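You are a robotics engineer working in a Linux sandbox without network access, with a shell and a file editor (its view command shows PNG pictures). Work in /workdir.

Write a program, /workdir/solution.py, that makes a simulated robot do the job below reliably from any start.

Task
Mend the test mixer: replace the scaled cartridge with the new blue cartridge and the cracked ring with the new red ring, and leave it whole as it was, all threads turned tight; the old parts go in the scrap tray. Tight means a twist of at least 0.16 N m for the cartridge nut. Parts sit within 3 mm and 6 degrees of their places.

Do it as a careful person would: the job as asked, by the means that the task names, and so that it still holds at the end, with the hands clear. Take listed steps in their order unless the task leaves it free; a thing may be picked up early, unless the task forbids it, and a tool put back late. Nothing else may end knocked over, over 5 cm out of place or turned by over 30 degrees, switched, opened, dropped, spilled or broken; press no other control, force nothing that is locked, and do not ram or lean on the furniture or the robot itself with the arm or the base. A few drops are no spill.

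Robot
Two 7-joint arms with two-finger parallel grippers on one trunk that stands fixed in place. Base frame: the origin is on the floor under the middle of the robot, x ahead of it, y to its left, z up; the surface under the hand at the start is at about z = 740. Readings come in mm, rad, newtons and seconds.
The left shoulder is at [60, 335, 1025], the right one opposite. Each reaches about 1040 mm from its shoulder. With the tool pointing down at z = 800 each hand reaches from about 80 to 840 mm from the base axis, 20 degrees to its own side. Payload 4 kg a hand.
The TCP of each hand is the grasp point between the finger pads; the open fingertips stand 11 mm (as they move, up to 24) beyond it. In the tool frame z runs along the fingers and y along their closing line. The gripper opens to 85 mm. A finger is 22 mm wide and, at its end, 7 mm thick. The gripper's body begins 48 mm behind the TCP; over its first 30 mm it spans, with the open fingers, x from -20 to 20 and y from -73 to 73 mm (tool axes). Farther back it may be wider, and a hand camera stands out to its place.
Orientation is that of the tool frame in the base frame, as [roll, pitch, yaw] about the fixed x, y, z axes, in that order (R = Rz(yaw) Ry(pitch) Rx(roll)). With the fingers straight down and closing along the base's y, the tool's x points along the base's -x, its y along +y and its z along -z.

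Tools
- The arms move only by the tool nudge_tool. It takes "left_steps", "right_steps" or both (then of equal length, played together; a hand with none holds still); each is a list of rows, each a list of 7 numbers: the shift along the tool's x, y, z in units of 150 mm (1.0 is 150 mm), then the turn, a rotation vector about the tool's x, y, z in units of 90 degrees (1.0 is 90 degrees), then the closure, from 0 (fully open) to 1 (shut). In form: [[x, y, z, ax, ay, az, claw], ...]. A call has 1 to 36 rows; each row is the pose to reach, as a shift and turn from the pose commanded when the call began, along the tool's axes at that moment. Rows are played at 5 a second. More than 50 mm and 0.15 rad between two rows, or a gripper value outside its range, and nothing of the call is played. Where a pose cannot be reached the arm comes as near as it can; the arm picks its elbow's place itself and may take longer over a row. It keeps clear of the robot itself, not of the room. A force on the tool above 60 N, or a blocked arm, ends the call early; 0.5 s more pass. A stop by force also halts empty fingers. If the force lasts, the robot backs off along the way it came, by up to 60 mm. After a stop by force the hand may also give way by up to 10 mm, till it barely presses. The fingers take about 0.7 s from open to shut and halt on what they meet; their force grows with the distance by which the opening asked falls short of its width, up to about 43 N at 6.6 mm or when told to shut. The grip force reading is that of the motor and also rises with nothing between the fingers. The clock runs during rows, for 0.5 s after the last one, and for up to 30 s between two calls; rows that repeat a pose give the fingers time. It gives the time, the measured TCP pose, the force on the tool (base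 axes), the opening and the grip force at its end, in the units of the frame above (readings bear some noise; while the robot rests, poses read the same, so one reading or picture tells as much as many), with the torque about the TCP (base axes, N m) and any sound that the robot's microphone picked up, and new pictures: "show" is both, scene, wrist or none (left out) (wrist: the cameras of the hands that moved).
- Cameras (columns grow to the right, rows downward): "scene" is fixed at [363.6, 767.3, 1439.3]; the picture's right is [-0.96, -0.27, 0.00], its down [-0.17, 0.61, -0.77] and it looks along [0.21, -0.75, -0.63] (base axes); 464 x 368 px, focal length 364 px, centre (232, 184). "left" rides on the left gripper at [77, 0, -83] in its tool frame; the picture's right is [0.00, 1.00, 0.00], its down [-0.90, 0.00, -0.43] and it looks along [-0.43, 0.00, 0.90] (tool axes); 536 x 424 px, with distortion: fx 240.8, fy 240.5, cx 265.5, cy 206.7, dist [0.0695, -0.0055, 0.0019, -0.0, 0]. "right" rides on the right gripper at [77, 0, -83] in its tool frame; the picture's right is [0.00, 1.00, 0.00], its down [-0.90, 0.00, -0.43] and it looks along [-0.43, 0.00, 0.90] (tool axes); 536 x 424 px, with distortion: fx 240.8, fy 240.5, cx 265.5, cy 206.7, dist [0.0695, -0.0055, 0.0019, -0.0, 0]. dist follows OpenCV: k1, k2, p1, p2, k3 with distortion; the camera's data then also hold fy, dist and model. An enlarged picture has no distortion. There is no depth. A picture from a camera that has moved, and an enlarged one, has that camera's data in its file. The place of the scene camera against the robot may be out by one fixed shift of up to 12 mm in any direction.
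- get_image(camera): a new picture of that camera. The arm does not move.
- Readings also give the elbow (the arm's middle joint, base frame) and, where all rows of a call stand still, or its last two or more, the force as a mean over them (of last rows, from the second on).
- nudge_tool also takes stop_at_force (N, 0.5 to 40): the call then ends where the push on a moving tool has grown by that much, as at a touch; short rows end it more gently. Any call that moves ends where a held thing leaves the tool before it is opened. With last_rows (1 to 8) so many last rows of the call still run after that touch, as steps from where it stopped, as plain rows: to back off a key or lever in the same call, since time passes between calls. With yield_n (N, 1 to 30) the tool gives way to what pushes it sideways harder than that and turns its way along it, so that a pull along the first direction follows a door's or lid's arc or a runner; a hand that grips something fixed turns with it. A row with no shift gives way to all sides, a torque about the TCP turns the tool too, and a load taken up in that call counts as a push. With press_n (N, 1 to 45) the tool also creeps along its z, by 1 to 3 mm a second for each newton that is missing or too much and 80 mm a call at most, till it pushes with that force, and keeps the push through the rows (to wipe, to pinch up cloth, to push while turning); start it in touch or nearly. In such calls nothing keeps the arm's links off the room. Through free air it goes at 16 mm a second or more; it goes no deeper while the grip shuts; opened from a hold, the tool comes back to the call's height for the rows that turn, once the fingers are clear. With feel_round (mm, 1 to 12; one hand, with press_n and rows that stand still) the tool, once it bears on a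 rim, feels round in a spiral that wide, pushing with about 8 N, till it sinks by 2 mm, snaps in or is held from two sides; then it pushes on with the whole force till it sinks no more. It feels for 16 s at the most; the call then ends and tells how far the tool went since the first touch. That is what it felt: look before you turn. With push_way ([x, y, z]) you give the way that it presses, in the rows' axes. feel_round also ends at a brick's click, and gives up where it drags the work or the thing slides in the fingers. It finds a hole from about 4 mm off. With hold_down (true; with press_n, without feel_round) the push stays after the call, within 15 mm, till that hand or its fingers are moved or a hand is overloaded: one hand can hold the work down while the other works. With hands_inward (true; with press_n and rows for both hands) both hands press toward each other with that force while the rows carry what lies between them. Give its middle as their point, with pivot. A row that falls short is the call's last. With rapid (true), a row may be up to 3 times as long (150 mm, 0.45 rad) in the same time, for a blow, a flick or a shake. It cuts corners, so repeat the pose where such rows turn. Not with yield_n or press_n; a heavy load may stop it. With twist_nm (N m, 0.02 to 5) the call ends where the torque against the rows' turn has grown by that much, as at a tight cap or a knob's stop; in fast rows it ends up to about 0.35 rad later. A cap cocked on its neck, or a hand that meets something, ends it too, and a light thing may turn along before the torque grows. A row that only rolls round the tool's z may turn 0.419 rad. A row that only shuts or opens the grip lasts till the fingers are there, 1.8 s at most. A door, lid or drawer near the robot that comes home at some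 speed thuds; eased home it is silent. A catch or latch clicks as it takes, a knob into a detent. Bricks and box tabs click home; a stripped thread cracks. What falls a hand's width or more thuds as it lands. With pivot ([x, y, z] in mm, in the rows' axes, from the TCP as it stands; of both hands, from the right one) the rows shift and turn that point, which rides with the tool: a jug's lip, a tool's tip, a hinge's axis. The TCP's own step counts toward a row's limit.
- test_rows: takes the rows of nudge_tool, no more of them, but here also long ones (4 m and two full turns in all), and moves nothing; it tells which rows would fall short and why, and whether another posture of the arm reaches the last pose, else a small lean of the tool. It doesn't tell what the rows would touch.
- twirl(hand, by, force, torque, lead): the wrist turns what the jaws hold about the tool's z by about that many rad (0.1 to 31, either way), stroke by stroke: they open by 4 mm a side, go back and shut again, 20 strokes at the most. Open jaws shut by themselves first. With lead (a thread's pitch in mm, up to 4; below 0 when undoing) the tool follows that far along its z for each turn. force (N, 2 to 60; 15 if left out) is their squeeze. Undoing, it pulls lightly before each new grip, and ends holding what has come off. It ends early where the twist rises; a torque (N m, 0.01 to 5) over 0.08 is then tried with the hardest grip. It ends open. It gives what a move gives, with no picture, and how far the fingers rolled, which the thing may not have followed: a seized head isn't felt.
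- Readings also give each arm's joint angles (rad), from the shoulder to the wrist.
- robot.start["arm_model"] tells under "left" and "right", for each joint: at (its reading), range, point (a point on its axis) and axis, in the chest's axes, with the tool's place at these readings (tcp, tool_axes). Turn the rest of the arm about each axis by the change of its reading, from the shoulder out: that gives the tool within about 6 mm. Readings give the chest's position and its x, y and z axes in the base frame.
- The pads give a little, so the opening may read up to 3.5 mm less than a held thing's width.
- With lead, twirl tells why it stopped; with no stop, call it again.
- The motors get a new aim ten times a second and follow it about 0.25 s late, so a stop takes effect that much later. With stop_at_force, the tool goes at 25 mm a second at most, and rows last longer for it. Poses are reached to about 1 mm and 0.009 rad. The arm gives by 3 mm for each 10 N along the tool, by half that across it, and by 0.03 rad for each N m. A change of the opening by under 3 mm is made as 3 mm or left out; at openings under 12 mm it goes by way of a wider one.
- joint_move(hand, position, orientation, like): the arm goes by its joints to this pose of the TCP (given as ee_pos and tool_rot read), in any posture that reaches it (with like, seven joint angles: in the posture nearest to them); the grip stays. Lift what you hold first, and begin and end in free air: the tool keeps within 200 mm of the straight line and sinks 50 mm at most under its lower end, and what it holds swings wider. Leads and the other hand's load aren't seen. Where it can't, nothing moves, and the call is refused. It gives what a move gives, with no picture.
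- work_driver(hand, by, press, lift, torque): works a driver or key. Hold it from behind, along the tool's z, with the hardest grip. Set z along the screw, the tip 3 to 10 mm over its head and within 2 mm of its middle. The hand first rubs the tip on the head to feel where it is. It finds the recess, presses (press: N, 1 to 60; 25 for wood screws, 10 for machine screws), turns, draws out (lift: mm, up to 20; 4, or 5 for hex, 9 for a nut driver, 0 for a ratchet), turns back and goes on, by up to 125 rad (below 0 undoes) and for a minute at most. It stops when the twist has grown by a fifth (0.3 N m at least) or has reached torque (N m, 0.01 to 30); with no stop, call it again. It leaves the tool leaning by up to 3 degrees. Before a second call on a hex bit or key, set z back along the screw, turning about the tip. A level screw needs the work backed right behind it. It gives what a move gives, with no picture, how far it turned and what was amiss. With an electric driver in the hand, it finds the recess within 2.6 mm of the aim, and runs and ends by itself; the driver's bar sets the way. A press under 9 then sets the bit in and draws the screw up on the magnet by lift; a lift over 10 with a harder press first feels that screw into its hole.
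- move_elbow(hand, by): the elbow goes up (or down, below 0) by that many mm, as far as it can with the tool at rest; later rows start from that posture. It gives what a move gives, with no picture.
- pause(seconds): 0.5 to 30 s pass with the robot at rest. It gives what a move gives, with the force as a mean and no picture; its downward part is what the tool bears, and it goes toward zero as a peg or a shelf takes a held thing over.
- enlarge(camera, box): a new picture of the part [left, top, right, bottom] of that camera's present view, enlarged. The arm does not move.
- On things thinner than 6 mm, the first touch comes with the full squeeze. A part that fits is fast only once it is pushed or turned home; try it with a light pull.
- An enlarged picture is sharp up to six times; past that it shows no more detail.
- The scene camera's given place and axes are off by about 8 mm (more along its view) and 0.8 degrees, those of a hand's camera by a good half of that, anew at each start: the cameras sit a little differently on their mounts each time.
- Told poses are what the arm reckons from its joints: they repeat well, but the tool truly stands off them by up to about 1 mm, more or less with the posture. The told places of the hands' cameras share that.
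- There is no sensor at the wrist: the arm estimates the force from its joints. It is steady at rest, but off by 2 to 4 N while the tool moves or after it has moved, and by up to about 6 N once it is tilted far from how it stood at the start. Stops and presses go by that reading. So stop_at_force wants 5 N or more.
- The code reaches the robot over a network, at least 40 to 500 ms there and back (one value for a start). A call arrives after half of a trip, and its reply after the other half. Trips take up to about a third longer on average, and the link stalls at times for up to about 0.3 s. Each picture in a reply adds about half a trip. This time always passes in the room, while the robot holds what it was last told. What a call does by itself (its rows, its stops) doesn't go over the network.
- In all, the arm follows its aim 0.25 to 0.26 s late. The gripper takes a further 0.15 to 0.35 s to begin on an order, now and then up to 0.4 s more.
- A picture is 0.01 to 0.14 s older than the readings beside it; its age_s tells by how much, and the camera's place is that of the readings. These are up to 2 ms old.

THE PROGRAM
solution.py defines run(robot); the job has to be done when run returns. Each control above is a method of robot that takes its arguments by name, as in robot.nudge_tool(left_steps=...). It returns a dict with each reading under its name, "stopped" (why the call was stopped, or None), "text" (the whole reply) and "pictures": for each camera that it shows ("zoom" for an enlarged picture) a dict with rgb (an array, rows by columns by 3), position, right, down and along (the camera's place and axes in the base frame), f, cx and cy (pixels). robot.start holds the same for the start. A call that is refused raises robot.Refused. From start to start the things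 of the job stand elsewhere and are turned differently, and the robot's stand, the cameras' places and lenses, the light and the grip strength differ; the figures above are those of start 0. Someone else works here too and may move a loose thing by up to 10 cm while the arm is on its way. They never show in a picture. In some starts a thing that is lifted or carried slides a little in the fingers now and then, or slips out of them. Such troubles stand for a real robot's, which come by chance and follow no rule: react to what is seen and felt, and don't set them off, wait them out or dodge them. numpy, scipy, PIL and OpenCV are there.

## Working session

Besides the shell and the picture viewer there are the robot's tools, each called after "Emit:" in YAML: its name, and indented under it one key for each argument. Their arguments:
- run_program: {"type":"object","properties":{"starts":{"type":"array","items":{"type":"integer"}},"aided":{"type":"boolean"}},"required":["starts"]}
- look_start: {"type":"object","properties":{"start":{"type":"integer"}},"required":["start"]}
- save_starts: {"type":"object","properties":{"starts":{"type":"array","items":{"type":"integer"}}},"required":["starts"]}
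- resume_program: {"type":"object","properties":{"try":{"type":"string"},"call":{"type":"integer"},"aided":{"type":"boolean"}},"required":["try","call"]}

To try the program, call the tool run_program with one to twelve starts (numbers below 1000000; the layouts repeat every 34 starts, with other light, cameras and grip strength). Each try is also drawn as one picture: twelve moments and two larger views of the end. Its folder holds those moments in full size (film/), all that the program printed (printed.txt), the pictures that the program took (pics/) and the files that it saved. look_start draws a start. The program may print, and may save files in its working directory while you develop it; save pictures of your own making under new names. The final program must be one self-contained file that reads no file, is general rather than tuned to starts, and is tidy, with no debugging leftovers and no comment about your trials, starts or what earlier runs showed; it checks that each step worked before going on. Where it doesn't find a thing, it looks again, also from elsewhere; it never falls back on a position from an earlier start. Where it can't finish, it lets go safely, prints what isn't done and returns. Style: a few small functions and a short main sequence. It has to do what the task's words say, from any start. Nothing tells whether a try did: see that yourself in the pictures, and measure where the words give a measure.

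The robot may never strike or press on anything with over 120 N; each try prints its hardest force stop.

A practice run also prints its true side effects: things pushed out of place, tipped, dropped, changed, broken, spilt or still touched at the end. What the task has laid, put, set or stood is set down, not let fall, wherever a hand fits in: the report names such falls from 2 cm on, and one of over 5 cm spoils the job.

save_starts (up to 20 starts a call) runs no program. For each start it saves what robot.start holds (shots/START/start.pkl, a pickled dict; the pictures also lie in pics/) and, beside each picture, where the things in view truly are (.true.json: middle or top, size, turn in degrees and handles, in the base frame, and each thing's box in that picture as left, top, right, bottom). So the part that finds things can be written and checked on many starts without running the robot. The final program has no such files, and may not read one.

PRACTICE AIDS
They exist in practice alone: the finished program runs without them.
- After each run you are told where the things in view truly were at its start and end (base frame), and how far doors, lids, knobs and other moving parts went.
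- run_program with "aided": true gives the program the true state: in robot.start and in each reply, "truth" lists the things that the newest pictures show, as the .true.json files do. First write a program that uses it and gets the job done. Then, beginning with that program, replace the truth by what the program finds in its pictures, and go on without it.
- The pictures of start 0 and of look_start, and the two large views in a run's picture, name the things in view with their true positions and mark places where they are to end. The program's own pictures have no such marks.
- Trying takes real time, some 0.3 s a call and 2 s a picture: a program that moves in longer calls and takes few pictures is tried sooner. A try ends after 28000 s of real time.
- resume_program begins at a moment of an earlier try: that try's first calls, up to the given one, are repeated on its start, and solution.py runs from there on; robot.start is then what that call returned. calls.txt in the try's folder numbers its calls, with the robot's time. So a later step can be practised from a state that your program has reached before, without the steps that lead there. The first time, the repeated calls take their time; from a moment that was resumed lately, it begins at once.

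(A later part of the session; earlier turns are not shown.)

```bash
cd /workdir; awk '/fit cartridge nut/{f=1} f' runs/016_start2/log.txt | cut -c1-330 | grep -v "plan\|  see" | awk 'NR>8' | head -90
```

```text
[198  361.1]     nudge l 13 {'stop_at_force': 7.0} p [419.2  20.5 772.2] F [ 0.5 -1.2 -0.2] Tz -0.13 w 69.1 j7 2.48 
[200  362.8]     nudge l 2  p [419.5  20.3 772.7] F [ 0.5 -1.3 -0.2] Tz -0.13 w 69.1 j7 2.48 
[201  365.1]     nudge l 2  p [419.3  20.  773.5] F [-0.2 -1.6 -0.9] Tz -0.20 w 48.0 j7 2.48 
[202  367.0]     nudge l 6  p [419.6  20.  813.3] F [ 0.3 -0.4 -1.8] Tz -0.27 w 48.0 j7 2.49 
[202  367.0] bring_over left
[203  368.8]     nudge l 5  p [419.9  20.4 967.4] F [ 1.2  0.1 -1.3] Tz -0.05 w 48.0 j7 2.47 
[204  371.2]     nudge l 8  p [679.7  50.5 966.7] F [-1.  -1.5 -1.3] Tz -0.25 w 48.0 j7 2.40 
[205  372.3]     nudge l 2  p [680.2  50.4 959.8] F [ 0.4 -1.6 -0.6] Tz 0.01 w 48.0 j7 2.40 
[206  372.3] push_home left
[207  378.2]     nudge l 23 {'stop_at_force': 7.0} p [680.8  50.6 902.6] F [ 1.1 -1.4 -1.5] Tz -0.18 w 48.0 j7 2.40 
[208  380.7]     nudge l 8 {'stop_at_force': 8} p [680.3  50.4 892.2] F [ 0.1 -1.1 -0.1] Tz -0.12 w 48.0 j7 2.41 STOP stopped in row 8 (left hand): the force on the tool changed by as much as was asked; the commanded pose now lies on the row's line, as far along as the tool got
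[208  380.7] tighten left
[209  382.2]     nudge l 2  p [680.4  50.5 892.2] F [-0.3 -0.7 -0.3] Tz -0.13 w 57.6 j7 2.41 
[210  383.4]     nudge l 2  p [679.4  50.3 892.6] F [-0.3 -0.7 -0.6] Tz -0.18 w 57.6 j7 2.42 
[211  384.5]     nudge l 2  p [679.9  49.1 892.5] F [-0.3 -0.7 -0.8] Tz -0.05 w 57.6 j7 2.42 
[212  447.0]     twirl l  {'by': 28.0, 'force': 25, 'lead': 1.5, 'torque': 0.4} p [680.   50.3 888.9] F [ 1.5 -0.6 -0.7] Tz -0.08 w 71.5 j7 2.60 
[212  447.0]       TEXT fingers rolled: 12.915 | strokes: 5
[213  489.9]     twirl l  {'by': 28.0, 'force': 25, 'lead': 1.5, 'torque': 0.4} p [679.7  50.4 886.8] F [ 0.3 -1.  -0.1] Tz -0.10 w 72.0 j7 1.35 STOP the twist at the wrist rose to the torque asked for
[213  489.9]       TEXT fingers rolled: 5.777 | strokes: 4 | stopped: the twist at the wrist rose to the torque asked for
[214  491.5]     nudge l 2  p [679.6  50.4 886.8] F [ 0.3 -1.  -0.1] Tz -0.11 w 60.0 j7 1.35 
[215  493.6]     nudge l 5  p [679.5  50.1 887. ] F [-0.4 -0.7 -0.4] Tz -0.10 w 60.0 j7 0.01 
[216  496.0]     nudge l 5  p [680.   50.3 887.7] F [-0.6 -2.2 -1.5] Tz -0.09 w 60.0 j7 -1.63 
[217  498.1]     nudge l 2  p [679.8  50.6 887.6] F [-0.4 -2.3 -1.5] Tz -0.14 w 48.0 j7 -1.63 
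[218  499.0]     nudge l 1  p [679.8  50.6 887.6] F [ 0.  -2.4 -1. ] Tz 0.21 w 48.0 j7 -1.59 
[219  499.9]     nudge l 1  p [679.8  50.7 887.6] F [ 0.3 -2.6 -0.9] Tz 0.47 w 48.0 j7 -1.57 
[220  500.8]     nudge l 1  p [680.3  51.1 887.5] F [-0.7  0.1 -0.8] Tz 0.71 w 48.0 j7 -1.53 
[221  501.7]     nudge l 1  p [680.   50.2 887.6] F [-0.9 -0.7 -0.4] Tz 0.47 w 48.4 j7 -1.48 
[222  502.6]     nudge l 1  p [680.   50.1 887.6] F [ 0.1 -1.6 -0.6] Tz 0.45 w 48.4 j7 -1.45 
[223  503.6]     nudge l 1  p [680.1  50.6 887.6] F [ 0.6 -1.2 -0.5] Tz 0.21 w 48.4 j7 -1.40 
[224  504.5]     nudge l 1  p [680.2  50.8 887.3] F [ 0.7 -1.1 -0.2] Tz 0.27 w 48.4 j7 -1.36 
[225  505.4]     nudge l 1  p [680.2  50.9 887.3] F [ 1.  -1.1  0. ] Tz 0.32 w 48.4 j7 -1.32 
[226  506.4]     nudge l 1  p [680.1  50.4 887.3] F [ 0.7 -0.8 -0.7] Tz 0.14 w 48.4 j7 -1.28 
[227  507.4]     nudge l 1  p [679.9  50.  887.2] F [-0.1 -1.5 -0.7] Tz 0.12 w 48.0 j7 -1.24 
[228  508.3]     nudge l 1  p [680.2  50.6 887.5] F [ 1.2 -2.3 -0.7] Tz 0.51 w 47.5 j7 -1.21 
[229  509.2]     nudge l 1  p [680.7  51.4 887.4] F [ 2.6 -1.4 -0.1] Tz 0.66 w 48.0 j7 -1.18 
[230  510.2]     nudge l 1  p [680.4  50.7 887.7] F [ 2.3 -0.5 -0.3] Tz 0.50 w 48.4 j7 -1.13 
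[231  511.1]     nudge l 1  p [679.8  49.8 887.4] F [ 1.6 -0.4  0.5] Tz 0.55 w 48.4 j7 -1.09 
[232  512.0]     nudge l 1  p [679.6  49.6 887.4] F [-0.1 -1.   0. ] Tz 0.50 w 48.4 j7 -1.05 
[233  513.0]     nudge l 1  p [680.1  50.3 887.4] F [ 0.5 -1.6 -0.5] Tz 0.28 w 48.8 j7 -1.01 
[234  513.9]     nudge l 1  p [680.8  51.  887.3] F [ 2.5 -0.2 -0.6] Tz 0.38 w 48.4 j7 -0.97 
[235  514.8]     nudge l 1  p [680.3  50.4 887.4] F [ 2.2 -1.2 -0.8] Tz 0.45 w 48.4 j7 -0.93 
[236  515.7]     nudge l 1  p [680.1  50.2 887.4] F [ 0.  -1.1 -1. ] Tz 0.21 w 48.4 j7 -0.89 
[237  516.6]     nudge l 1  p [680.2  50.2 887.3] F [ 0.  -0.9 -0.6] Tz 0.12 w 48.4 j7 -0.85 
[238  517.6]     nudge l 1  p [680.4  50.3 887.4] F [ 0.8 -0.7 -0.4] Tz 0.36 w 48.4 j7 -0.81 
[239  518.5]     nudge l 1  p [680.7  50.6 887.3] F [ 1.8 -1.2 -0.4] Tz 0.81 w 48.0 j7 -0.78 
[240  519.5]     nudge l 1  p [680.3  50.3 887.3] F [ 3.2 -1.4 -0.7] Tz 0.68 w 48.4 j7 -0.74 
[241  520.4]     nudge l 1  p [680.5  50.4 887.3] F [ 3.8 -1.3 -0.7] Tz 0.50 w 48.4 j7 -0.69 
[242  521.3]     nudge l 1  p [680.2  50.1 887.3] F [ 0.8 -0.8  0. ] Tz 0.43 w 48.4 j7 -0.66 
[243  522.2]     nudge l 1  p [680.3  50.1 887.3] F [ 0.3 -0.6  0.6] Tz 0.16 w 48.4 j7 -0.55 
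[244  523.1]     nudge l 1  p [679.4  50.  887.4] F [-3.4 -0.6  0.7] Tz 0.19 w 48.0 j7 -0.46 
[245  524.1]     nudge l 1  p [680.7  50.2 887.2] F [ 1.1 -0.3  0.1] Tz 0.60 w 48.4 j7 -0.37 
[246  525.0]     nudge l 1  p [679.3  50.  887.2] F [-2.3 -0.1  0.2] Tz 0.39 w 48.4 j7 -0.27 
[247  525.9]     nudge l 1  p [680.5  50.1 887.2] F [ 0.6 -0.7 -0.9] Tz 0.09 w 48.4 j7 -0.17 
[248  526.9]     nudge l 1  p [680.1  50.1 887.3] F [ 0.  -0.4 -0.4] Tz 0.16 w 47.5 j7 -0.06 
[249  527.8]     nudge l 1  p [679.7  50.2 887.2] F [ 0.2 -1.1 -0.6] Tz 0.45 w 48.4 j7 0.03 
[250  528.9]     nudge l 1  p [679.7  50.2 887.1] F [ 1.9  0.  -0.1] Tz 0.28 w 48.4 j7 0.13 
[251  529.9]     nudge l 1  p [679.5  50.3 887.1] F [-1.3 -0.7  0.3] Tz 0.21 w 48.4 j7 0.23 
[252  530.8]     nudge l 1  p [679.5  50.3 887.2] F [-2.4 -1.1  0. ] Tz 0.14 w 47.5 j7 0.33 
[253  531.7]     nudge l 1  p [679.6  50.3 887.1] F [ 0.2 -2.6  0.4] Tz 0.27 w 48.4 j7 0.41 
[254  532.7]     nudge l 1  p [679.5  50.4 887. ] F [ 0.  -2.8  0.5] Tz 0.39 w 48.8 j7 0.51 
[255  533.6]     nudge l 1  p [679.6  50.4 887. ] F [ 0.4 -2.7  0.3] Tz 0.20 w 48.4 j7 0.61 
[256  534.5]     nudge l 1  p [679.5  50.7 887.1] F [-0.9 -1.2  0.4] Tz 0.23 w 48.4 j7 0.71 
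[257  535.5]     nudge l 1  p [679.5  50.7 886.9] F [-0.9 -1.7  0.4] Tz 0.71 w 48.4 j7 0.81 
Traceback (most recent call last):
  File "solution.py", line 1109, in run
    _run(Proxy(robot))
    ~~~~^^^^^^^^^^^^^^
  File "solution.py", line 1005, in run
    attempt(bench, *steps[0][1:])
    ~~~~~~~^^^^^^^^^^^^^^^^^^^^^^
  File "solution.py", line 984, in attempt
    return step(bench, *things)
  File "solution.py", line 1058, in g
    return f(*a, **k)
  File "solution.py", line 960, in fit
    tighten(bench, hand, seat)
    ~~~~~~~^^^^^^^^^^^^^^^^^^^
  File "solution.py", line 1127, in tighten
    raise SystemError("torque test over")
SystemError: torque test over
[257  535.5] END errors [ 2.68 -5.22 -6.27 -0.48  0.14  0.2 ] [2.04 1.69 0.21 0.06 0.04 0.39] body [680.02  50.42 852.79] real 733 s pics 52
```

```bash
cd /workdir; awk '/fit red ring/{f=1} f' runs/016_start0/log.txt | cut -c1-300 | awk '/push_home/{g=1} /\] fit |\] lay_aside/{g=0;print} g' | head -80
```

```text
[225  521.6] fit red ring cartridge nut
[243  554.5] push_home right
[244  557.3]     nudge r 10 {'stop_at_force': 7.0} p [631.1  -0.1 930.8] F [ 0.4 -1.1  1.8] Tz -0.02 w 32.4 j7 2.29 
[245  559.5]     nudge r 7 {'stop_at_force': 8} p [631.    0.5 917.5] F [-0.4 -0.5  5.2] Tz -0.14 w 32.4 j7 2.28 
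[246  561.6]     nudge r 6 {'press_n': 10} p [631.    0.6 917.4] F [-1.9 -1.4 10.1] Tz -0.16 w 32.4 j7 2.28 
[246  561.6]       TEXT 
[246  561.6] let_go right
[247  563.6]     nudge r 2  p [631.    0.5 917.4] F [0.8 0.2 1.2] Tz -0.13 w 48.5 j7 2.28 
[248  565.0]     nudge r 3  p [630.3   0.2 940.2] F [ 0.1 -1.6 -1.5] Tz 0.02 w 48.5 j7 2.30 
[249  566.2]     nudge r 2  p [631.2   0.  947.3] F [ 0.  -0.6 -1.5] Tz -0.22 w 48.5 j7 2.29 
[250  566.2]   see 62 r red ring OK score 0.70 col 0.88 p [630.84   0.21 891.08] tilt [-0.48 -0.13] yaw 31.8 moved [ 0.22 -0.53 -0.71] ERR [0.84 0.21 1.08] true tilt/yaw [   0. -146.] 0.2s
[250  566.2] fit shroud cartridge nut
[267  594.3] push_home right
[268  597.9]     nudge r 14 {'stop_at_force': 7.0} p [630.2   0.1 933.6] F [ 0.1 -1.3  0.7] Tz -0.07 w 55.7 j7 2.21 
[269  599.1]     nudge r 2  p [630.1   0.1 933.6] F [ 0.  -1.3  0.8] Tz -0.05 w 55.7 j7 2.21 
[270  600.3]     nudge r 2  p [630.1   0.1 933.5] F [ 0.  -1.1  0.8] Tz -0.05 w 55.7 j7 2.21 
[271  604.9]     nudge r 18 {'stop_at_force': 8} p [630.8   0.3 894.6] F [ 1.4 -1.9  3.2] Tz -0.12 w 55.7 j7 2.20 STOP stopped in row 18 (right hand): the force on the tool changed by as much as was asked; the commanded pose now lies on the row's line, as far along as the tool got
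[272  606.9]     nudge r 6 {'press_n': 25} p [629.9   0.4 892.8] F [-4.9 -6.  23.6] Tz 0.02 w 55.7 j7 2.19 
[272  606.9]       TEXT heard: snap
[272  606.9] let_go right
[273  609.3]     nudge r 2  p [629.8   0.4 892.8] F [ 1.4 -1.7  1.1] Tz -0.04 w 70.3 j7 2.19 
[274  611.1]     nudge r 5  p [631.    0.3 931.4] F [ 0.8 -1.9 -2.1] Tz -0.02 w 70.3 j7 2.22 
[275  612.5]     nudge r 3  p [629.8   0.6 947.7] F [ 0.8 -0.7 -2.2] Tz -0.04 w 70.3 j7 2.22 
[276  612.5]   see 67 r shroud OK score 0.47 col 1.00 p [628.33  -1.91 856.07] tilt [1.05 2.56] yaw 137.9 moved [-1.33 -2.24  1.82] ERR [-1.67 -1.91  4.07] true tilt/yaw [   0. -132.] 0.3s
[276  612.5] TROUBLE the shroud does not sit right
[276  612.5] fit shroud cartridge nut
[276  612.5] lay_aside shroud
[314  687.2] push_home right
[315  690.9]     nudge r 14 {'stop_at_force': 7.0} p [631.1   0.4 933.3] F [ 1.3 -0.4  0.8] Tz -0.22 w 54.7 j7 2.21 
[316  695.6]     nudge r 18 {'stop_at_force': 8} p [630.8   0.4 895. ] F [ 0.9 -1.8  2.1] Tz 0.07 w 54.7 j7 2.19 STOP stopped in row 18 (right hand): the force on the tool changed by as much as was asked; the commanded pose now lies on the row's line, as far along as the tool got
[317  697.8]     nudge r 6 {'press_n': 25} p [630.    0.3 893.8] F [-8.5 -5.9 23.4] Tz -0.07 w 54.7 j7 2.18 
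[317  697.8]       TEXT heard: snap
[317  697.8] let_go right
[318  700.2]     nudge r 2  p [629.9   0.3 893.8] F [ 0.7 -0.5  0.7] Tz 0.08 w 70.1 j7 2.18 
[319  702.0]     nudge r 5  p [630.9   0.4 931.7] F [-0.1 -1.7 -1.9] Tz -0.10 w 70.1 j7 2.21 
[320  703.5]     nudge r 3  p [631.1   0.  950. ] F [ 0.8 -1.4 -0.9] Tz -0.01 w 70.1 j7 2.22 
[321  703.5]   see 76 r shroud OK score 0.59 col 1.00 p [630.21   0.27 854.9 ] tilt [-0.6   0.21] yaw 43.5 moved [ 0.31 -0.07  0.52] ERR [0.21 0.27 2.9 ] true tilt/yaw [  0. 130.] 0.3s
[321  703.5] fit lever shroud
[338  736.0] push_home left
[339  737.4]     nudge l 3 {'stop_at_force': 7.0} p [630.6   0.2 946.5] F [0.8 1.3 2.5] Tz -0.06 w 51.1 j7 2.17 
[340  740.0]     nudge l 9 {'stop_at_force': 8} p [630.9  -0.2 929.2] F [-4.4  0.2  7.1] Tz 0.01 w 51.1 j7 2.16 
[341  742.0]     nudge l 6 {'press_n': 28} p [630.3   0.4 927.4] F [-10.    5.4  26.7] Tz -0.02 w 51.1 j7 2.16 
[341  742.0]       TEXT heard: snap
[341  742.0] let_go left
[342  744.5]     nudge l 2  p [630.3   0.4 927.3] F [-3.1  0.3  2.8] Tz 0.06 w 66.0 j7 2.16 
[343  746.0]     nudge l 4  p [630.9  -0.3 951.3] F [-0.9  0.9  0.1] Tz -0.21 w 66.0 j7 2.18 
[344  747.5]     nudge l 3  p [630.4   0.3 971.9] F [-1.1  1.3  2. ] Tz -0.25 w 66.0 j7 2.20 
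[345  747.5]   see 81 l lever OK score 0.77 col 1.00 p [629.47   0.78 904.17] tilt [0.18 0.5 ] yaw -178.5 moved [-0.37 -0.19  0.4 ] ERR [-1.01  0.58  0.17] true tilt/yaw [  0. -88.] 0.3s
[346  749.4]     nudge r 2  p [ 330.  -430.4 1079.4] F [ 1.1 -0.7 -0.9] Tz -0.05 w 70.1 j7 2.48 
[347  750.7]     nudge l 3  p [ 630.6    0.8 1020.7] F [-0.6 -0.5  1.3] Tz -0.16 w 66.0 j7 2.23 
[347  750.7] END errors [-2.29 -0.04  2.16  0.17 -0.06 -0.05] [-1.1  -0.8  -3.29  0.09 -0.   -0.44] body [629.57   0.44 852.95] real 980 s pics 81
```

```bash
cd /workdir; grep -B14 -A6 "TROUBLE" runs/016_start3/log.txt | cut -c1-270; echo; grep -B8 -A14 "TROUBLE the blue" runs/016_start0/log.txt | cut -c1-250
```

```text
[  0    0.0] survey
[  1    2.9]     nudge l 11  p [ 329.9  430.9 1080.7] F [-0.8 -0.4 -1.1] Tz -0.24 w 85.3 j7 2.46 
[  2    5.6]     nudge r 8  p [ 557.  -125.4 1129.2] F [ 1.4 -0.8  0.6] Tz 0.08 w 85.3 j7 2.31 
[  3    6.6]     nudge r 2  p [ 558.2 -125.  1130. ] F [ 1.7 -0.5  1.7] Tz 0.06 w 85.3 j7 2.31 
[  3    6.6] TROUBLE the right arm fell short
[  3    6.6] survey
[  4    7.7]     nudge r 2  p [ 559.6 -124.8 1130.3] F [ 2.  -0.7  2.4] Tz -0.02 w 85.3 j7 2.31 
[  6    7.7]   see 2 r lever OK score 0.70 col 1.00 p [ 621.06 -149.5   912.51] tilt [-0.12 -0.17] yaw 179.6 moved [-3.77  1.03  8.71] ERR [-8.44  0.5   8.51] true tilt/yaw [  0. -90.] 0.4s
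[  6    7.7] calibrate right
[  7   11.2]     nudge r 5  p [ 610.  -154.5 1001.6] F [2.7 1.5 0.3] Tz 0.11 w 85.3 j7 2.04 
[  9   14.8]     nudge r 11  p [ 554.  -198.8 1019.2] F [0.6 1.8 0.2] Tz 0.14 w 85.3 j7 0.87 
--
[214  408.3]     nudge r 23 {'stop_at_force': 7.0} p [ 629.5 -149.9  902. ] F [ 2.1  1.4 -0.7] Tz -0.05 w 48.3 j7 2.08 
[215  409.6]     nudge r 2  p [ 629.4 -149.7  902.4] F [ 2.1  1.3 -0.6] Tz -0.05 w 48.3 j7 2.08 
[216  412.0]     nudge r 8 {'stop_at_force': 8} p [ 628.5 -150.3  892.6] F [ 0.8  0.8 -0.6] Tz 0.00 w 48.3 j7 2.06 STOP stopped in row 8 (right hand): the force on the tool changed by as much as was asked; the commanded pose now lies on the row's line, as far along as t
[216  412.0] tighten right
[217  413.5]     nudge r 2  p [ 629.  -149.2  892.4] F [ 1.   0.6 -0.8] Tz -0.03 w 58.1 j7 2.06 
[218  414.7]     nudge r 2  p [ 629.7 -149.   892. ] F [ 1.8  0.6 -1. ] Tz 0.15 w 58.1 j7 2.08 
[219  485.1]     twirl r  {'by': 28.0, 'force': 25, 'lead': 1.5, 'torque': 0.4} p [ 629.8 -150.4  889. ] F [ 2.1  0.5 -0.5] Tz 0.00 w 72.8 j7 -2.55 
[219  485.1]       TEXT fingers rolled: 17.977 | strokes: 6
[220  511.6]     twirl r  {'by': 28.0, 'force': 25, 'lead': 1.5, 'torque': 0.4} p [ 629.7 -150.2  889.3] F [1.5 0.3 0.1] Tz 0.17 w 72.1 j7 0.26 STOP the twist at the wrist rose to the torque asked for
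[220  511.6]       TEXT fingers rolled: 0.716 | strokes: 2 | stopped: the twist at the wrist rose to the torque asked for
[220  511.6] let_go right
[221  513.2]     nudge r 2  p [ 629.7 -150.2  889.3] F [1.6 0.4 0. ] Tz 0.16 w 63.2 j7 0.26 
[222  515.1]     nudge r 5  p [ 629.5 -150.5  935.6] F [ 2.5  0.8 -0.3] Tz -0.06 w 63.2 j7 0.27 
[223  515.1]   see 53 r cartridge nut OK score 0.52 col 1.00 p [ 632.42 -150.33  855.68] tilt [-3.66  1.63] yaw -162.4 moved [ 2.74 -0.64  1.93] ERR [ 2.42 -0.33  1.68] true tilt/yaw [   0. -162.] 0.2s
[223  515.1] TROUBLE the cartridge nut does not sit right
[223  515.1] fit cartridge nut blue cartridge
[223  515.1] lay_aside cartridge nut
[223  515.1] take cartridge nut
[223  515.1]   plan cartridge nut right lean -0.00 rolls 0.79 0.79 [ 630.29 -149.39  888.91] [ 630.29 -149.39  888.91] 0.0s
[224  517.2]     nudge r 2  p [ 629.8 -150.7  951.1] F [2.2 0.3 0. ] Tz 0.01 w 69.4 j7 0.27 
[225  521.5]     nudge r 17  p [ 630.5 -149.4  951. ] F [1.  1.8 0.3] Tz 0.11 w 69.4 j7 2.04 

[168  316.6]     nudge r 3  p [ 758.4 -126.7  857.9] F [ 1.3 -0.3  0. ] Tz -0.08 w 55.2 j7 2.40 
[169  316.6]   see 46 r blue cartridge OK score 0.74 col 0.71 p [ 760.1  -128.08  742.38] tilt [-0.22  0.12] yaw 10.3 moved [ 0.91 -0.64  1.32] ERR [ 0.1  -0.08  2.38] true tilt/yaw [  0. 128.] 0.3s
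[170  318.9]     nudge r 4  p [ 759.3 -126.8  821.6] F [-0.4  0.6  1.9] Tz -0.06 w 55.2 j7 2.39 
[171  320.1]     nudge r 2  p [ 759.9 -127.5  823.3] F [-0.2  0.   0.1] Tz -0.14 w 55.2 j7 2.39 
[172  324.3]     nudge r 17 {'stop_at_force': 7.0} p [ 759.2 -127.3  782.2] F [ 0.1 -0.9  1.6] Tz 0.08 w 55.2 j7 2.36 
[173  324.3]   see 47 r blue cartridge OK score 0.68 col 0.68 p [ 759.8  -127.76  741.71] tilt [-0.07  0.06] yaw 12.0 moved [-0.3   0.32 -0.67] ERR [-0.2   0.24  1.71] true tilt/yaw [  0. 128.] 0.3s
[174  326.8]     nudge r 2  p [ 759.2 -127.3  782.4] F [ 0.  -0.5  1.6] Tz 0.08 w 34.3 j7 2.36 
[175  328.9]     nudge r 6  p [ 758.9 -127.6  822.9] F [ 0.6 -1.6  0.1] Tz 0.04 w 8.9 j7 2.38 STOP stopped in row 6 (right hand): the held thing left the tool; the commanded pose is now the measured one
[175  328.9] TROUBLE the blue cartridge slipped out of the fingers
[176  330.7]     nudge r 2  p [ 758.9 -127.7  823. ] F [ 0.4 -1.5 -0.1] Tz 0.05 w 20.9 j7 2.38 
[176  330.7] fit blue cartridge mixer body
[176  330.7]   plan blue cartridge right lean 0.08 rolls 0.55 0.80 [ 758.47 -127.41  780.  ] [628.41   0.75 892.95] 0.1s
[177  332.6]     nudge r 4  p [ 758.5 -128.   904.8] F [-0.2 -0.9  0. ] Tz -0.09 w 54.7 j7 2.40 
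[178  334.7]     nudge r 6  p [628.5   1.  924.1] F [-0.2 -2.  -0.5] Tz -0.05 w 54.7 j7 2.16 
[179  334.7]   see 48 r mixer body OK score 0.73 col 1.00 p [630.2    0.26 853.91] tilt [ 0.05 -0.03] yaw 180.0 moved [ 0.63 -0.18  0.96] 0.2s
[179  334.7] take blue cartridge
[179  334.7]   plan blue cartridge right lean 0.08 rolls 0.55 0.80 [ 758.47 -127.41  780.  ] [629.03   0.57 893.91] 0.1s
[180  337.6]     nudge r 6  p [ 758.4 -127.8  900.3] F [-1.2 -2.3  0.2] Tz -0.03 w 54.7 j7 2.52 
[181  339.0]     nudge r 3  p [ 758.1 -127.7  856.9] F [ 0.4 -1.1 -0.8] Tz -0.08 w 54.7 j7 2.50 
[182  339.0]   see 49 r blue cartridge OK score 0.73 col 0.70 p [ 759.74 -128.84  742.37] tilt [-0.1   0.14] yaw 1.4 moved [ 0.12 -1.12  2.37] ERR [-0.26  0.16  2.37] true tilt/yaw [  0. 127.] 0.3s
[183  341.3]     nudge r 4  p [ 758.3 -128.7  822.4] F [ 0.7 -0.6  0. ] Tz 0.00 w 54.7 j7 2.48 
[184  345.5]     nudge r 17 {'stop_at_force': 7.0} p [ 759.2 -128.3  782.2] F [ 0.4 -2.3  2.2] Tz -0.13 w 54.7 j7 2.46 
[185  345.5]   see 50 r blue cartridge OK score 0.70 col 0.67 p [ 759.45 -128.51  741.72] tilt [-0.11 -0.06] yaw 3.0 moved [-0.29  0.33 -0.64] ERR [-0.55  0.49  1.72] true tilt/yaw [  0. 127.] 0.3s
```

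```bash
cd /workdir; nproc; free -g | head -2; grep -h "heard" runs/016_start*/log.txt | cut -c15-60 | sort | uniq -c; for r in 0 1 3; do echo == $r; awk '/bring_over/{b=1} /let_go/{b=2} /  see /{if(b)print (b==1?"HELD":"SET "), $0; b=0}' runs/016_start$r/log.txt | sed 's/\[ *[0-9]* *[0-9.]*\]   see//; s/col [0-9.]* p \[[^]]*\]//; s/yaw [-0-9.]* moved/mv/; s/true tilt.yaw//' | cut -c1-150; done
```

```text
2
               total        used        free      shared  buff/cache   available
Mem:               3           0           3           0           0           3
      9      TEXT heard: pop
      7      TEXT heard: snap
== 0
HELD  25 l lever OK score 0.77  tilt [-1.15 -0.64] mv [ 0.8   1.18 -0.09] ERR [-0.57  1.57 -0.68]  [  0. -92.] 0.3s
SET   26 l lever OK score 0.79  tilt [ 0.05 -0.01] mv [-0.44  0.12 -0.01] ERR [-0.52  1.   -0.31]  [  0. -88.] 0.3s
HELD  29 l shroud OK score 0.68  tilt [-0.62 -0.01] mv [ 0.44  0.95 -0.06] ERR [0.07 1.19 0.3 ]  [   0. -117.] 0.3s
SET   30 l shroud OK score 0.69  tilt [-0.21  0.21] mv [-0.15 -0.82 -0.6 ] ERR [-0.91  1.04  0.19]  [   0. -118.] 0.3s
HELD  33 l cracked ring OK score 0.69  tilt [-0.22  0.07] mv [-1.18  0.45  1.34] ERR [-0.84  0.39  0.6 ]  [  0. -48.] 0.3s
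SET   35 l cracked ring OK score 0.80  tilt [-0.06  0.01] mv [ 0.38 -0.13 -0.85] ERR [-0.92  0.45 -0.64]  [  0. -47.] 0.3s
HELD  38 l cartridge nut OK score 0.76  tilt [0.09 0.02] mv [-0.12  1.19 -4.69] ERR [-0.65  1.49 -0.61]  [ 0. -4.] 0.2s
SET   39 l cartridge nut OK score 0.75  tilt [ 0.23 -0.12] mv [-0.06 -0.3  -0.07] ERR [-0.47  1.56 -0.07]  [ 0. -5.] 0.2s
HELD  42 l scaled cartridge OK score 0.67  tilt [0.72 0.5 ] mv [-0.67  0.93 -0.42] ERR [-1.77 -0.09 -1.41]  [  1. -47.] 0.3s
SET   44 l scaled cartridge OK score 0.69  tilt [-0.26  0.  ] mv [0.6  0.11 0.88] ERR [-0.36  0.55 -0.34]  [  0. -45.] 0.3s
HELD  51 r blue cartridge OK score 0.67  tilt [ 1.01 -0.01] mv [ 0.34 -0.42 -1.46] ERR [-1.13  0.63  1.  ]  [  0. 139.] 0.2s
SET   52 r blue cartridge OK score 0.70  tilt [-1.46  0.23] mv [0.57 0.01 1.83] ERR [0.2  0.27 2.68]  [  0. 137.] 0.3s
HELD  56 l cartridge nut OK score 0.78  tilt [-0.62 -0.2 ] mv [ 0.51  1.04 -0.34] ERR [-0.18  1.13 -0.12]  [ 0. 14.] 0.2s
SET   57 l cartridge nut OK score 0.63  tilt [0.85 0.73] mv [-1.07  0.41 -0.92] ERR [-1.11  1.12 -0.76]  [ 0. 14.] 0.2s
HELD  61 r red ring OK score 0.75  tilt [-0.52  0.3 ] mv [ 0.25 -0.1   0.16] ERR [-0.18  0.6   1.59]  [   0. -149.] 0.2s
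SET   62 r red ring OK score 0.70  tilt [-0.48 -0.13] mv [ 0.22 -0.53 -0.71] ERR [0.84 0.21 1.08]  [   0. -146.] 0.2s
HELD  66 r shroud OK score 0.71  tilt [-0.39  0.03] mv [ 0.21 -0.34  0.29] ERR [ 0.21 -0.16  2.75]  [   0. -133.] 0.2s
SET   67 r shroud OK score 0.47  tilt [1.05 2.56] mv [-1.33 -2.24  1.82] ERR [-1.67 -1.91  4.07]  [   0. -132.] 0.3s
HELD  70 l shroud OK score 0.68  tilt [-1.33  0.52] mv [ 0.51  0.22 -0.3 ] ERR [-0.07  1.19  1.32]  [  1. 146.] 0.3s
SET   71 l shroud OK score 0.66  tilt [-0.16  0.3 ] mv [ 0.14  0.28 -1.24] ERR [-0.38  0.51 -0.29]  [  0. 145.] 0.3s
HELD  75 r shroud OK score 0.73  tilt [-0.08  0.02] mv [ 0.35 -0.05 -0.03] ERR [-0.74  0.11  2.88]  [  1. 131.] 0.3s
SET   76 r shroud OK score 0.59  tilt [-0.6   0.21] mv [ 0.31 -0.07  0.52] ERR [0.21 0.27 2.9 ]  [  0. 130.] 0.3s
HELD  80 l lever OK score 0.78  tilt [-1.18 -0.12] mv [0.32 0.81 0.21] ERR [-0.54  1.14  0.38]  [  0. -91.] 0.2s
SET   81 l lever OK score 0.77  tilt [0.18 0.5 ] mv [-0.37 -0.19  0.4 ] ERR [-1.01  0.58  0.17]  [  0. -88.] 0.3s
== 1
HELD  25 r lever OK score 0.78  tilt [ 0.02 -0.08] mv [ 0.42 -0.7   0.57] ERR [-0.49  0.57  2.09]  [   0. -121.] 0.3s
SET   26 r lever OK score 0.73  tilt [ 0.23 -0.  ] mv [-0.37 -0.24 -0.75] ERR [-0.54  0.03  0.84]  [   0. -120.] 0.3s
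HELD  29 r shroud OK score 0.70  tilt [-0.   -0.22] mv [-0.13 -0.1   0.64] ERR [-1.32  0.51  1.92]  [  1. -91.] 0.3s
SET   30 r shroud OK score 0.67  tilt [-0.19  0.29] mv [ 0.34 -0.1  -0.47] ERR [-0.04 -0.04  1.25]  [  0. -91.] 0.3s
HELD  33 l cracked ring OK score 0.73  tilt [-0.8   2.31] mv [-0.35 -0.33  2.03] ERR [-0.24 -0.5   1.19]  [0. 4.] 0.2s
SET   35 l cracked ring OK score 0.82  tilt [-0.19 -0.09] mv [-1.39  1.49 -1.13] ERR [-0.7   0.37  0.46]  [0. 5.] 0.3s
HELD  38 r cartridge nut OK score 0.76  tilt [-0.04  0.03] mv [-0.91 -0.27  1.7 ] ERR [-0.46 -0.18  0.83]  [0. 9.] 0.2s
SET   39 r cartridge nut OK score 0.75  tilt [-0.01  0.17] mv [ 0.02  0.03 -0.35] ERR [-0.69 -0.11  0.98]  [0. 8.] 0.2s
HELD  42 l scaled cartridge OK score 0.65  tilt [-0.16  0.53] mv [-0.54  0.29 -0.07] ERR [-0.3   0.12 -0.02]  [ 0. 14.] 0.3s
SET   44 l scaled cartridge OK score 0.65  tilt [ 0.01 -0.01] mv [-0.33  0.45  0.74] ERR [0.04 0.15 0.63]  [ 0. 14.] 0.4s
HELD  48 r blue cartridge OK score 0.72  tilt [ 0.73 -0.34] mv [ 0.17 -0.57 -1.39] ERR [-1.27  0.66  0.76]  [  1. -50.] 0.3s
SET   49 r blue cartridge OK score 0.73  tilt [-0.51  0.42] mv [ 0.33 -0.41  0.82] ERR [-1.18 -0.35  1.48]  [  0. -50.] 0.3s
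HELD  53 l cartridge nut OK score 0.77  tilt [-0.49 -0.39] mv [0.53 0.5  0.51] ERR [0.66 0.75 0.67]  [ 0. 19.] 0.2s
SET   54 l cartridge nut OK score 0.63  tilt [0.2  1.53] mv [ 0.13 -0.09 -0.73] ERR [0.17 0.19 0.21]  [ 0. 19.] 0.2s
HELD  58 r red ring OK score 0.77  tilt [0.26 0.16] mv [-0.06 -0.3   1.59] ERR [-1.33  0.51  2.31]  [  0. -19.] 0.2s
SET   59 r red ring OK score 0.69  tilt [-0.99  0.28] mv [ 0.85 -0.12 -1.61] ERR [ 0.16 -0.54  0.3 ]  [  0. -22.] 0.2s
HELD  63 r shroud OK score 0.72  tilt [-0.06 -0.02] mv [0.06 0.1  0.57] ERR [-1.29  0.27  1.92]  [   1. -106.] 0.2s
SET   64 r shroud OK score 0.59  tilt [0.36 0.06] mv [-1.39 -0.3   5.19] ERR [-1.1  -0.22  1.51]  [   0. -106.] 0.3s
HELD  73 r lever OK score 0.79  tilt [0.21 0.14] mv [-0.37  0.05  0.24] ERR [-1.01  0.03  1.61]  [  0. -89.] 0.2s
SET   74 r lever OK score 0.77  tilt [0.08 0.31] mv [-0.99 -0.36  6.37] ERR [-1.17  0.2   1.57]  [  0. -89.] 0.3s
== 3
HELD  24 r lever OK score 0.73  tilt [-0.35  0.29] mv [ 0.36 -0.1   0.29] ERR [-1.4  -0.16  1.16]  [   1. -121.] 0.3s
SET   25 r lever OK score 0.71  tilt [0.16 0.05] mv [-0.26 -0.02 -0.19] ERR [-1.37 -0.89 -0.13]  [   0. -119.] 0.3s
HELD  28 r shroud OK score 0.71  tilt [ 0.37 -0.35] mv [-0.15  0.42  0.04] ERR [-0.67 -0.79  1.44]  [  1. -91.] 0.3s
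SET   29 r shroud OK score 0.67  tilt [-0.17  0.03] mv [-0.2  -0.35 -0.41] ERR [-0.84 -0.99  0.52]  [  0. -89.] 0.3s
HELD  32 r cracked ring OK score 0.68  tilt [-1.31  0.3 ] mv [-0.05 -0.06  0.13] ERR [-0.22 -0.98 -1.17]  [   0. -120.] 0.3s
SET   34 r cracked ring OK score 0.81  tilt [-0.13 -0.21] mv [-0.14  0.81  0.5 ] ERR [ 0.14 -0.83 -0.35]  [   0. -121.] 0.3s
HELD  37 r cartridge nut OK score 0.75  tilt [-0.3  -0.24] mv [-0.68  0.77  1.19] ERR [-0.48  0.13  0.26]  [  1. 150.] 0.2s
SET   38 r cartridge nut OK score 0.73  tilt [ 0.04 -0.1 ] mv [-0.04 -0.01 -0.33] ERR [-1.6  -0.28  0.03]  [  0. 149.] 0.2s
HELD  41 r scaled cartridge OK score 0.64  tilt [-0.05 -0.62] mv [-0.6   0.87 -0.06] ERR [-0.44  1.14 -0.54]  [   1. -152.] 0.3s
SET   43 r scaled cartridge OK score 0.68  tilt [-0.11  0.06] mv [ 0.04 -1.22  0.17] ERR [ 0.14 -0.49 -0.68]  [   0. -151.] 0.3s
HELD  47 r blue cartridge OK score 0.71  tilt [0.11 0.05] mv [ 0.53 -0.55 -0.8 ] ERR [-0.55 -0.31 -0.56]  [ 0. 32.] 0.3s
SET   48 r blue cartridge OK score 0.69  tilt [-0.19  0.1 ] mv [0.12 0.22 0.69] ERR [-0.4   0.   -0.38]  [ 0. 31.] 0.3s
HELD  52 r cartridge nut OK score 0.74  tilt [ 0.63 -0.18] mv [ 0.28 -0.01  0.06] ERR [-0.13 -0.81  0.48]  [   0. -167.] 0.2s
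SET   53 r cartridge nut OK score 0.52  tilt [-3.66  1.63] mv [ 2.74 -0.64  1.93] ERR [ 2.42 -0.33  1.68]  [   0. -162.] 0.2s
HELD  56 r cartridge nut OK score 0.72  tilt [-1.68  1.37] mv [-0.35  0.22  0.99] ERR [-0.01 -0.5   1.59]  [ 3. 57.] 0.2s
SET   57 r cartridge nut OK score 0.73  tilt [ 0.   -0.18] mv [-1.05  1.12 -0.31] ERR [-0.78  0.49  0.29]  [ 0. 58.] 0.2s
HELD  61 r cartridge nut OK score 0.73  tilt [ 0.17 -0.54] mv [ 0.42  0.08 -0.2 ] ERR [-0.88 -0.27  0.02]  [  0. 102.] 0.2s
SET   62 r cartridge nut OK score 0.58  tilt [-1.26 -0.1 ] mv [1.76 0.15 0.88] ERR [0.56 0.37 0.64]  [  0. 105.] 0.2s
HELD  66 r red ring OK score 0.75  tilt [-0.24  0.16] mv [ 0.59  0.15 -0.06] ERR [-0.94 -0.06  0.53]  [   0. -168.] 0.2s
SET   67 r red ring OK score 0.67  tilt [-0.67  0.09] mv [-0.16  0.15  0.59] ERR [-0.54 -0.03  0.92]  [   0. -166.] 0.2s
HELD  71 r shroud OK score 0.72  tilt [0.05 0.03] mv [-0.96  0.17  0.15] ERR [-1.22 -0.55  0.77]  [   0. -116.] 0.3s
SET   72 r shroud OK score 0.61  tilt [-0.37  0.17] mv [-0.56  0.99  8.64] ERR [-0.38 -0.16  0.8 ]  [   0. -117.] 0.3s
HELD  81 r lever OK score 0.77  tilt [-0.72 -0.46] mv [0.41 0.34 0.2 ] ERR [-0.35 -0.4   0.21]  [  0. -90.] 0.3s
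SET   82 r lever OK score 0.71  tilt [0.32 0.01] mv [-1.41  0.14  6.02] ERR [-0.97 -0.69  0.63]  [  0. -91.] 0.3s
```

```bash
cd /workdir; for r in 1 3; do echo == $r; grep -B1 -A3 "press_n': 2" runs/016_start$r/log.txt | grep -v let_go | cut -c1-130; done; grep -h -B2 "heard: pop" runs/016_start[13]/log.txt | cut -c1-130
```

```text
== 1
[265  567.6]     nudge r 18 {'stop_at_force': 8} p [629.8  -0.3 894.6] F [-0.2 -0.6  1.8] Tz -0.16 w 55.7 j7 2.03 STOP stopped in 
[266  569.5]     nudge r 6 {'press_n': 25} p [630.4  -0.2 887.4] F [-1.7 -4.  17.7] Tz -0.01 w 55.7 j7 2.03 
[266  569.5]       TEXT heard: snap
[267  571.4]     nudge r 2  p [630.4  -0.2 887.4] F [ 1.4 -0.7  1.4] Tz -0.09 w 70.4 j7 2.02 
--
[302  619.1]     nudge r 9 {'stop_at_force': 8} p [630.7  -0.3 930.8] F [-0.5 -1.4  3.4] Tz 0.03 w 51.5 j7 2.33 
[303  621.0]     nudge r 6 {'press_n': 28} p [631.1  -0.  923.1] F [-3.  -2.2 22.9] Tz -0.05 w 51.5 j7 2.31 
[303  621.0]       TEXT heard: snap
[304  623.3]     nudge r 2  p [631.1  -0.  923.2] F [ 0.5 -0.7 -0.8] Tz -0.03 w 66.0 j7 2.31 
== 3
[352  858.5]     nudge r 18 {'stop_at_force': 8} p [ 630.  -150.2  893. ] F [0.9 0.2 1.6] Tz 0.08 w 55.8 j7 2.01 STOP stopped in r
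[353  860.6]     nudge r 6 {'press_n': 25} p [ 630.5 -151.   883.4] F [-3.6 -3.7 16.8] Tz -0.06 w 55.1 j7 2.00 
[353  860.6]       TEXT heard: snap
[354  863.1]     nudge r 2  p [ 630.5 -151.   883.4] F [0.9 0.4 0.4] Tz -0.01 w 70.4 j7 2.00 
--
[389  917.7]     nudge r 9 {'stop_at_force': 8} p [ 630.9 -150.4  929.8] F [1.6 1.5 0.7] Tz 0.10 w 51.7 j7 2.49 STOP stopped in ro
[390  919.8]     nudge r 6 {'press_n': 28} p [ 631.4 -150.7  922.7] F [-1.3 -0.6 22.4] Tz 0.19 w 51.7 j7 2.48 
[390  919.8]       TEXT heard: snap
[391  922.5]     nudge r 2  p [ 631.4 -150.7  922.7] F [2.2 1.4 0.2] Tz 0.14 w 66.0 j7 2.48 
[ 49   80.3]     nudge r 2  p [628.8  -0.  929.5] F [ 1.7 -0.1 -0.6] Tz -0.06 w 51.5 j7 2.00 
[ 50   81.8]     nudge r 4  p [628.7   0.  953.4] F [ 2.  -0.9 -1.7] Tz -0.09 w 51.5 j7 2.03 
[ 50   81.8]       TEXT heard: pop
--
[ 67  110.4]     nudge r 2  p [630.3  -0.3 893. ] F [ 1.6 -1.3  2. ] Tz -0.14 w 55.2 j7 2.02 
[ 68  113.3]     nudge r 11  p [629.9  -0.8 966.6] F [ 2.1 -1.  -2.4] Tz -0.08 w 55.2 j7 2.10 
[ 68  113.3]       TEXT heard: pop
--
[ 50   97.1]     nudge r 2  p [ 629.8 -150.8  928.4] F [1.9 1.4 1. ] Tz 0.14 w 51.7 j7 2.43 
[ 51   98.8]     nudge r 4  p [ 629.3 -150.9  951.7] F [ 2.8  1.9 -0.8] Tz 0.03 w 51.7 j7 2.44 
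[ 51   98.8]       TEXT heard: pop
--
[ 68  129.3]     nudge r 2  p [ 629.6 -150.6  892.2] F [ 1.8  1.2 -1. ] Tz 0.11 w 55.1 j7 2.44 
[ 69  132.4]     nudge r 11  p [ 629.7 -150.9  966.3] F [ 2.1  0.2 -1.6] Tz 0.01 w 55.1 j7 2.46 
[ 69  132.4]       TEXT heard: pop
```

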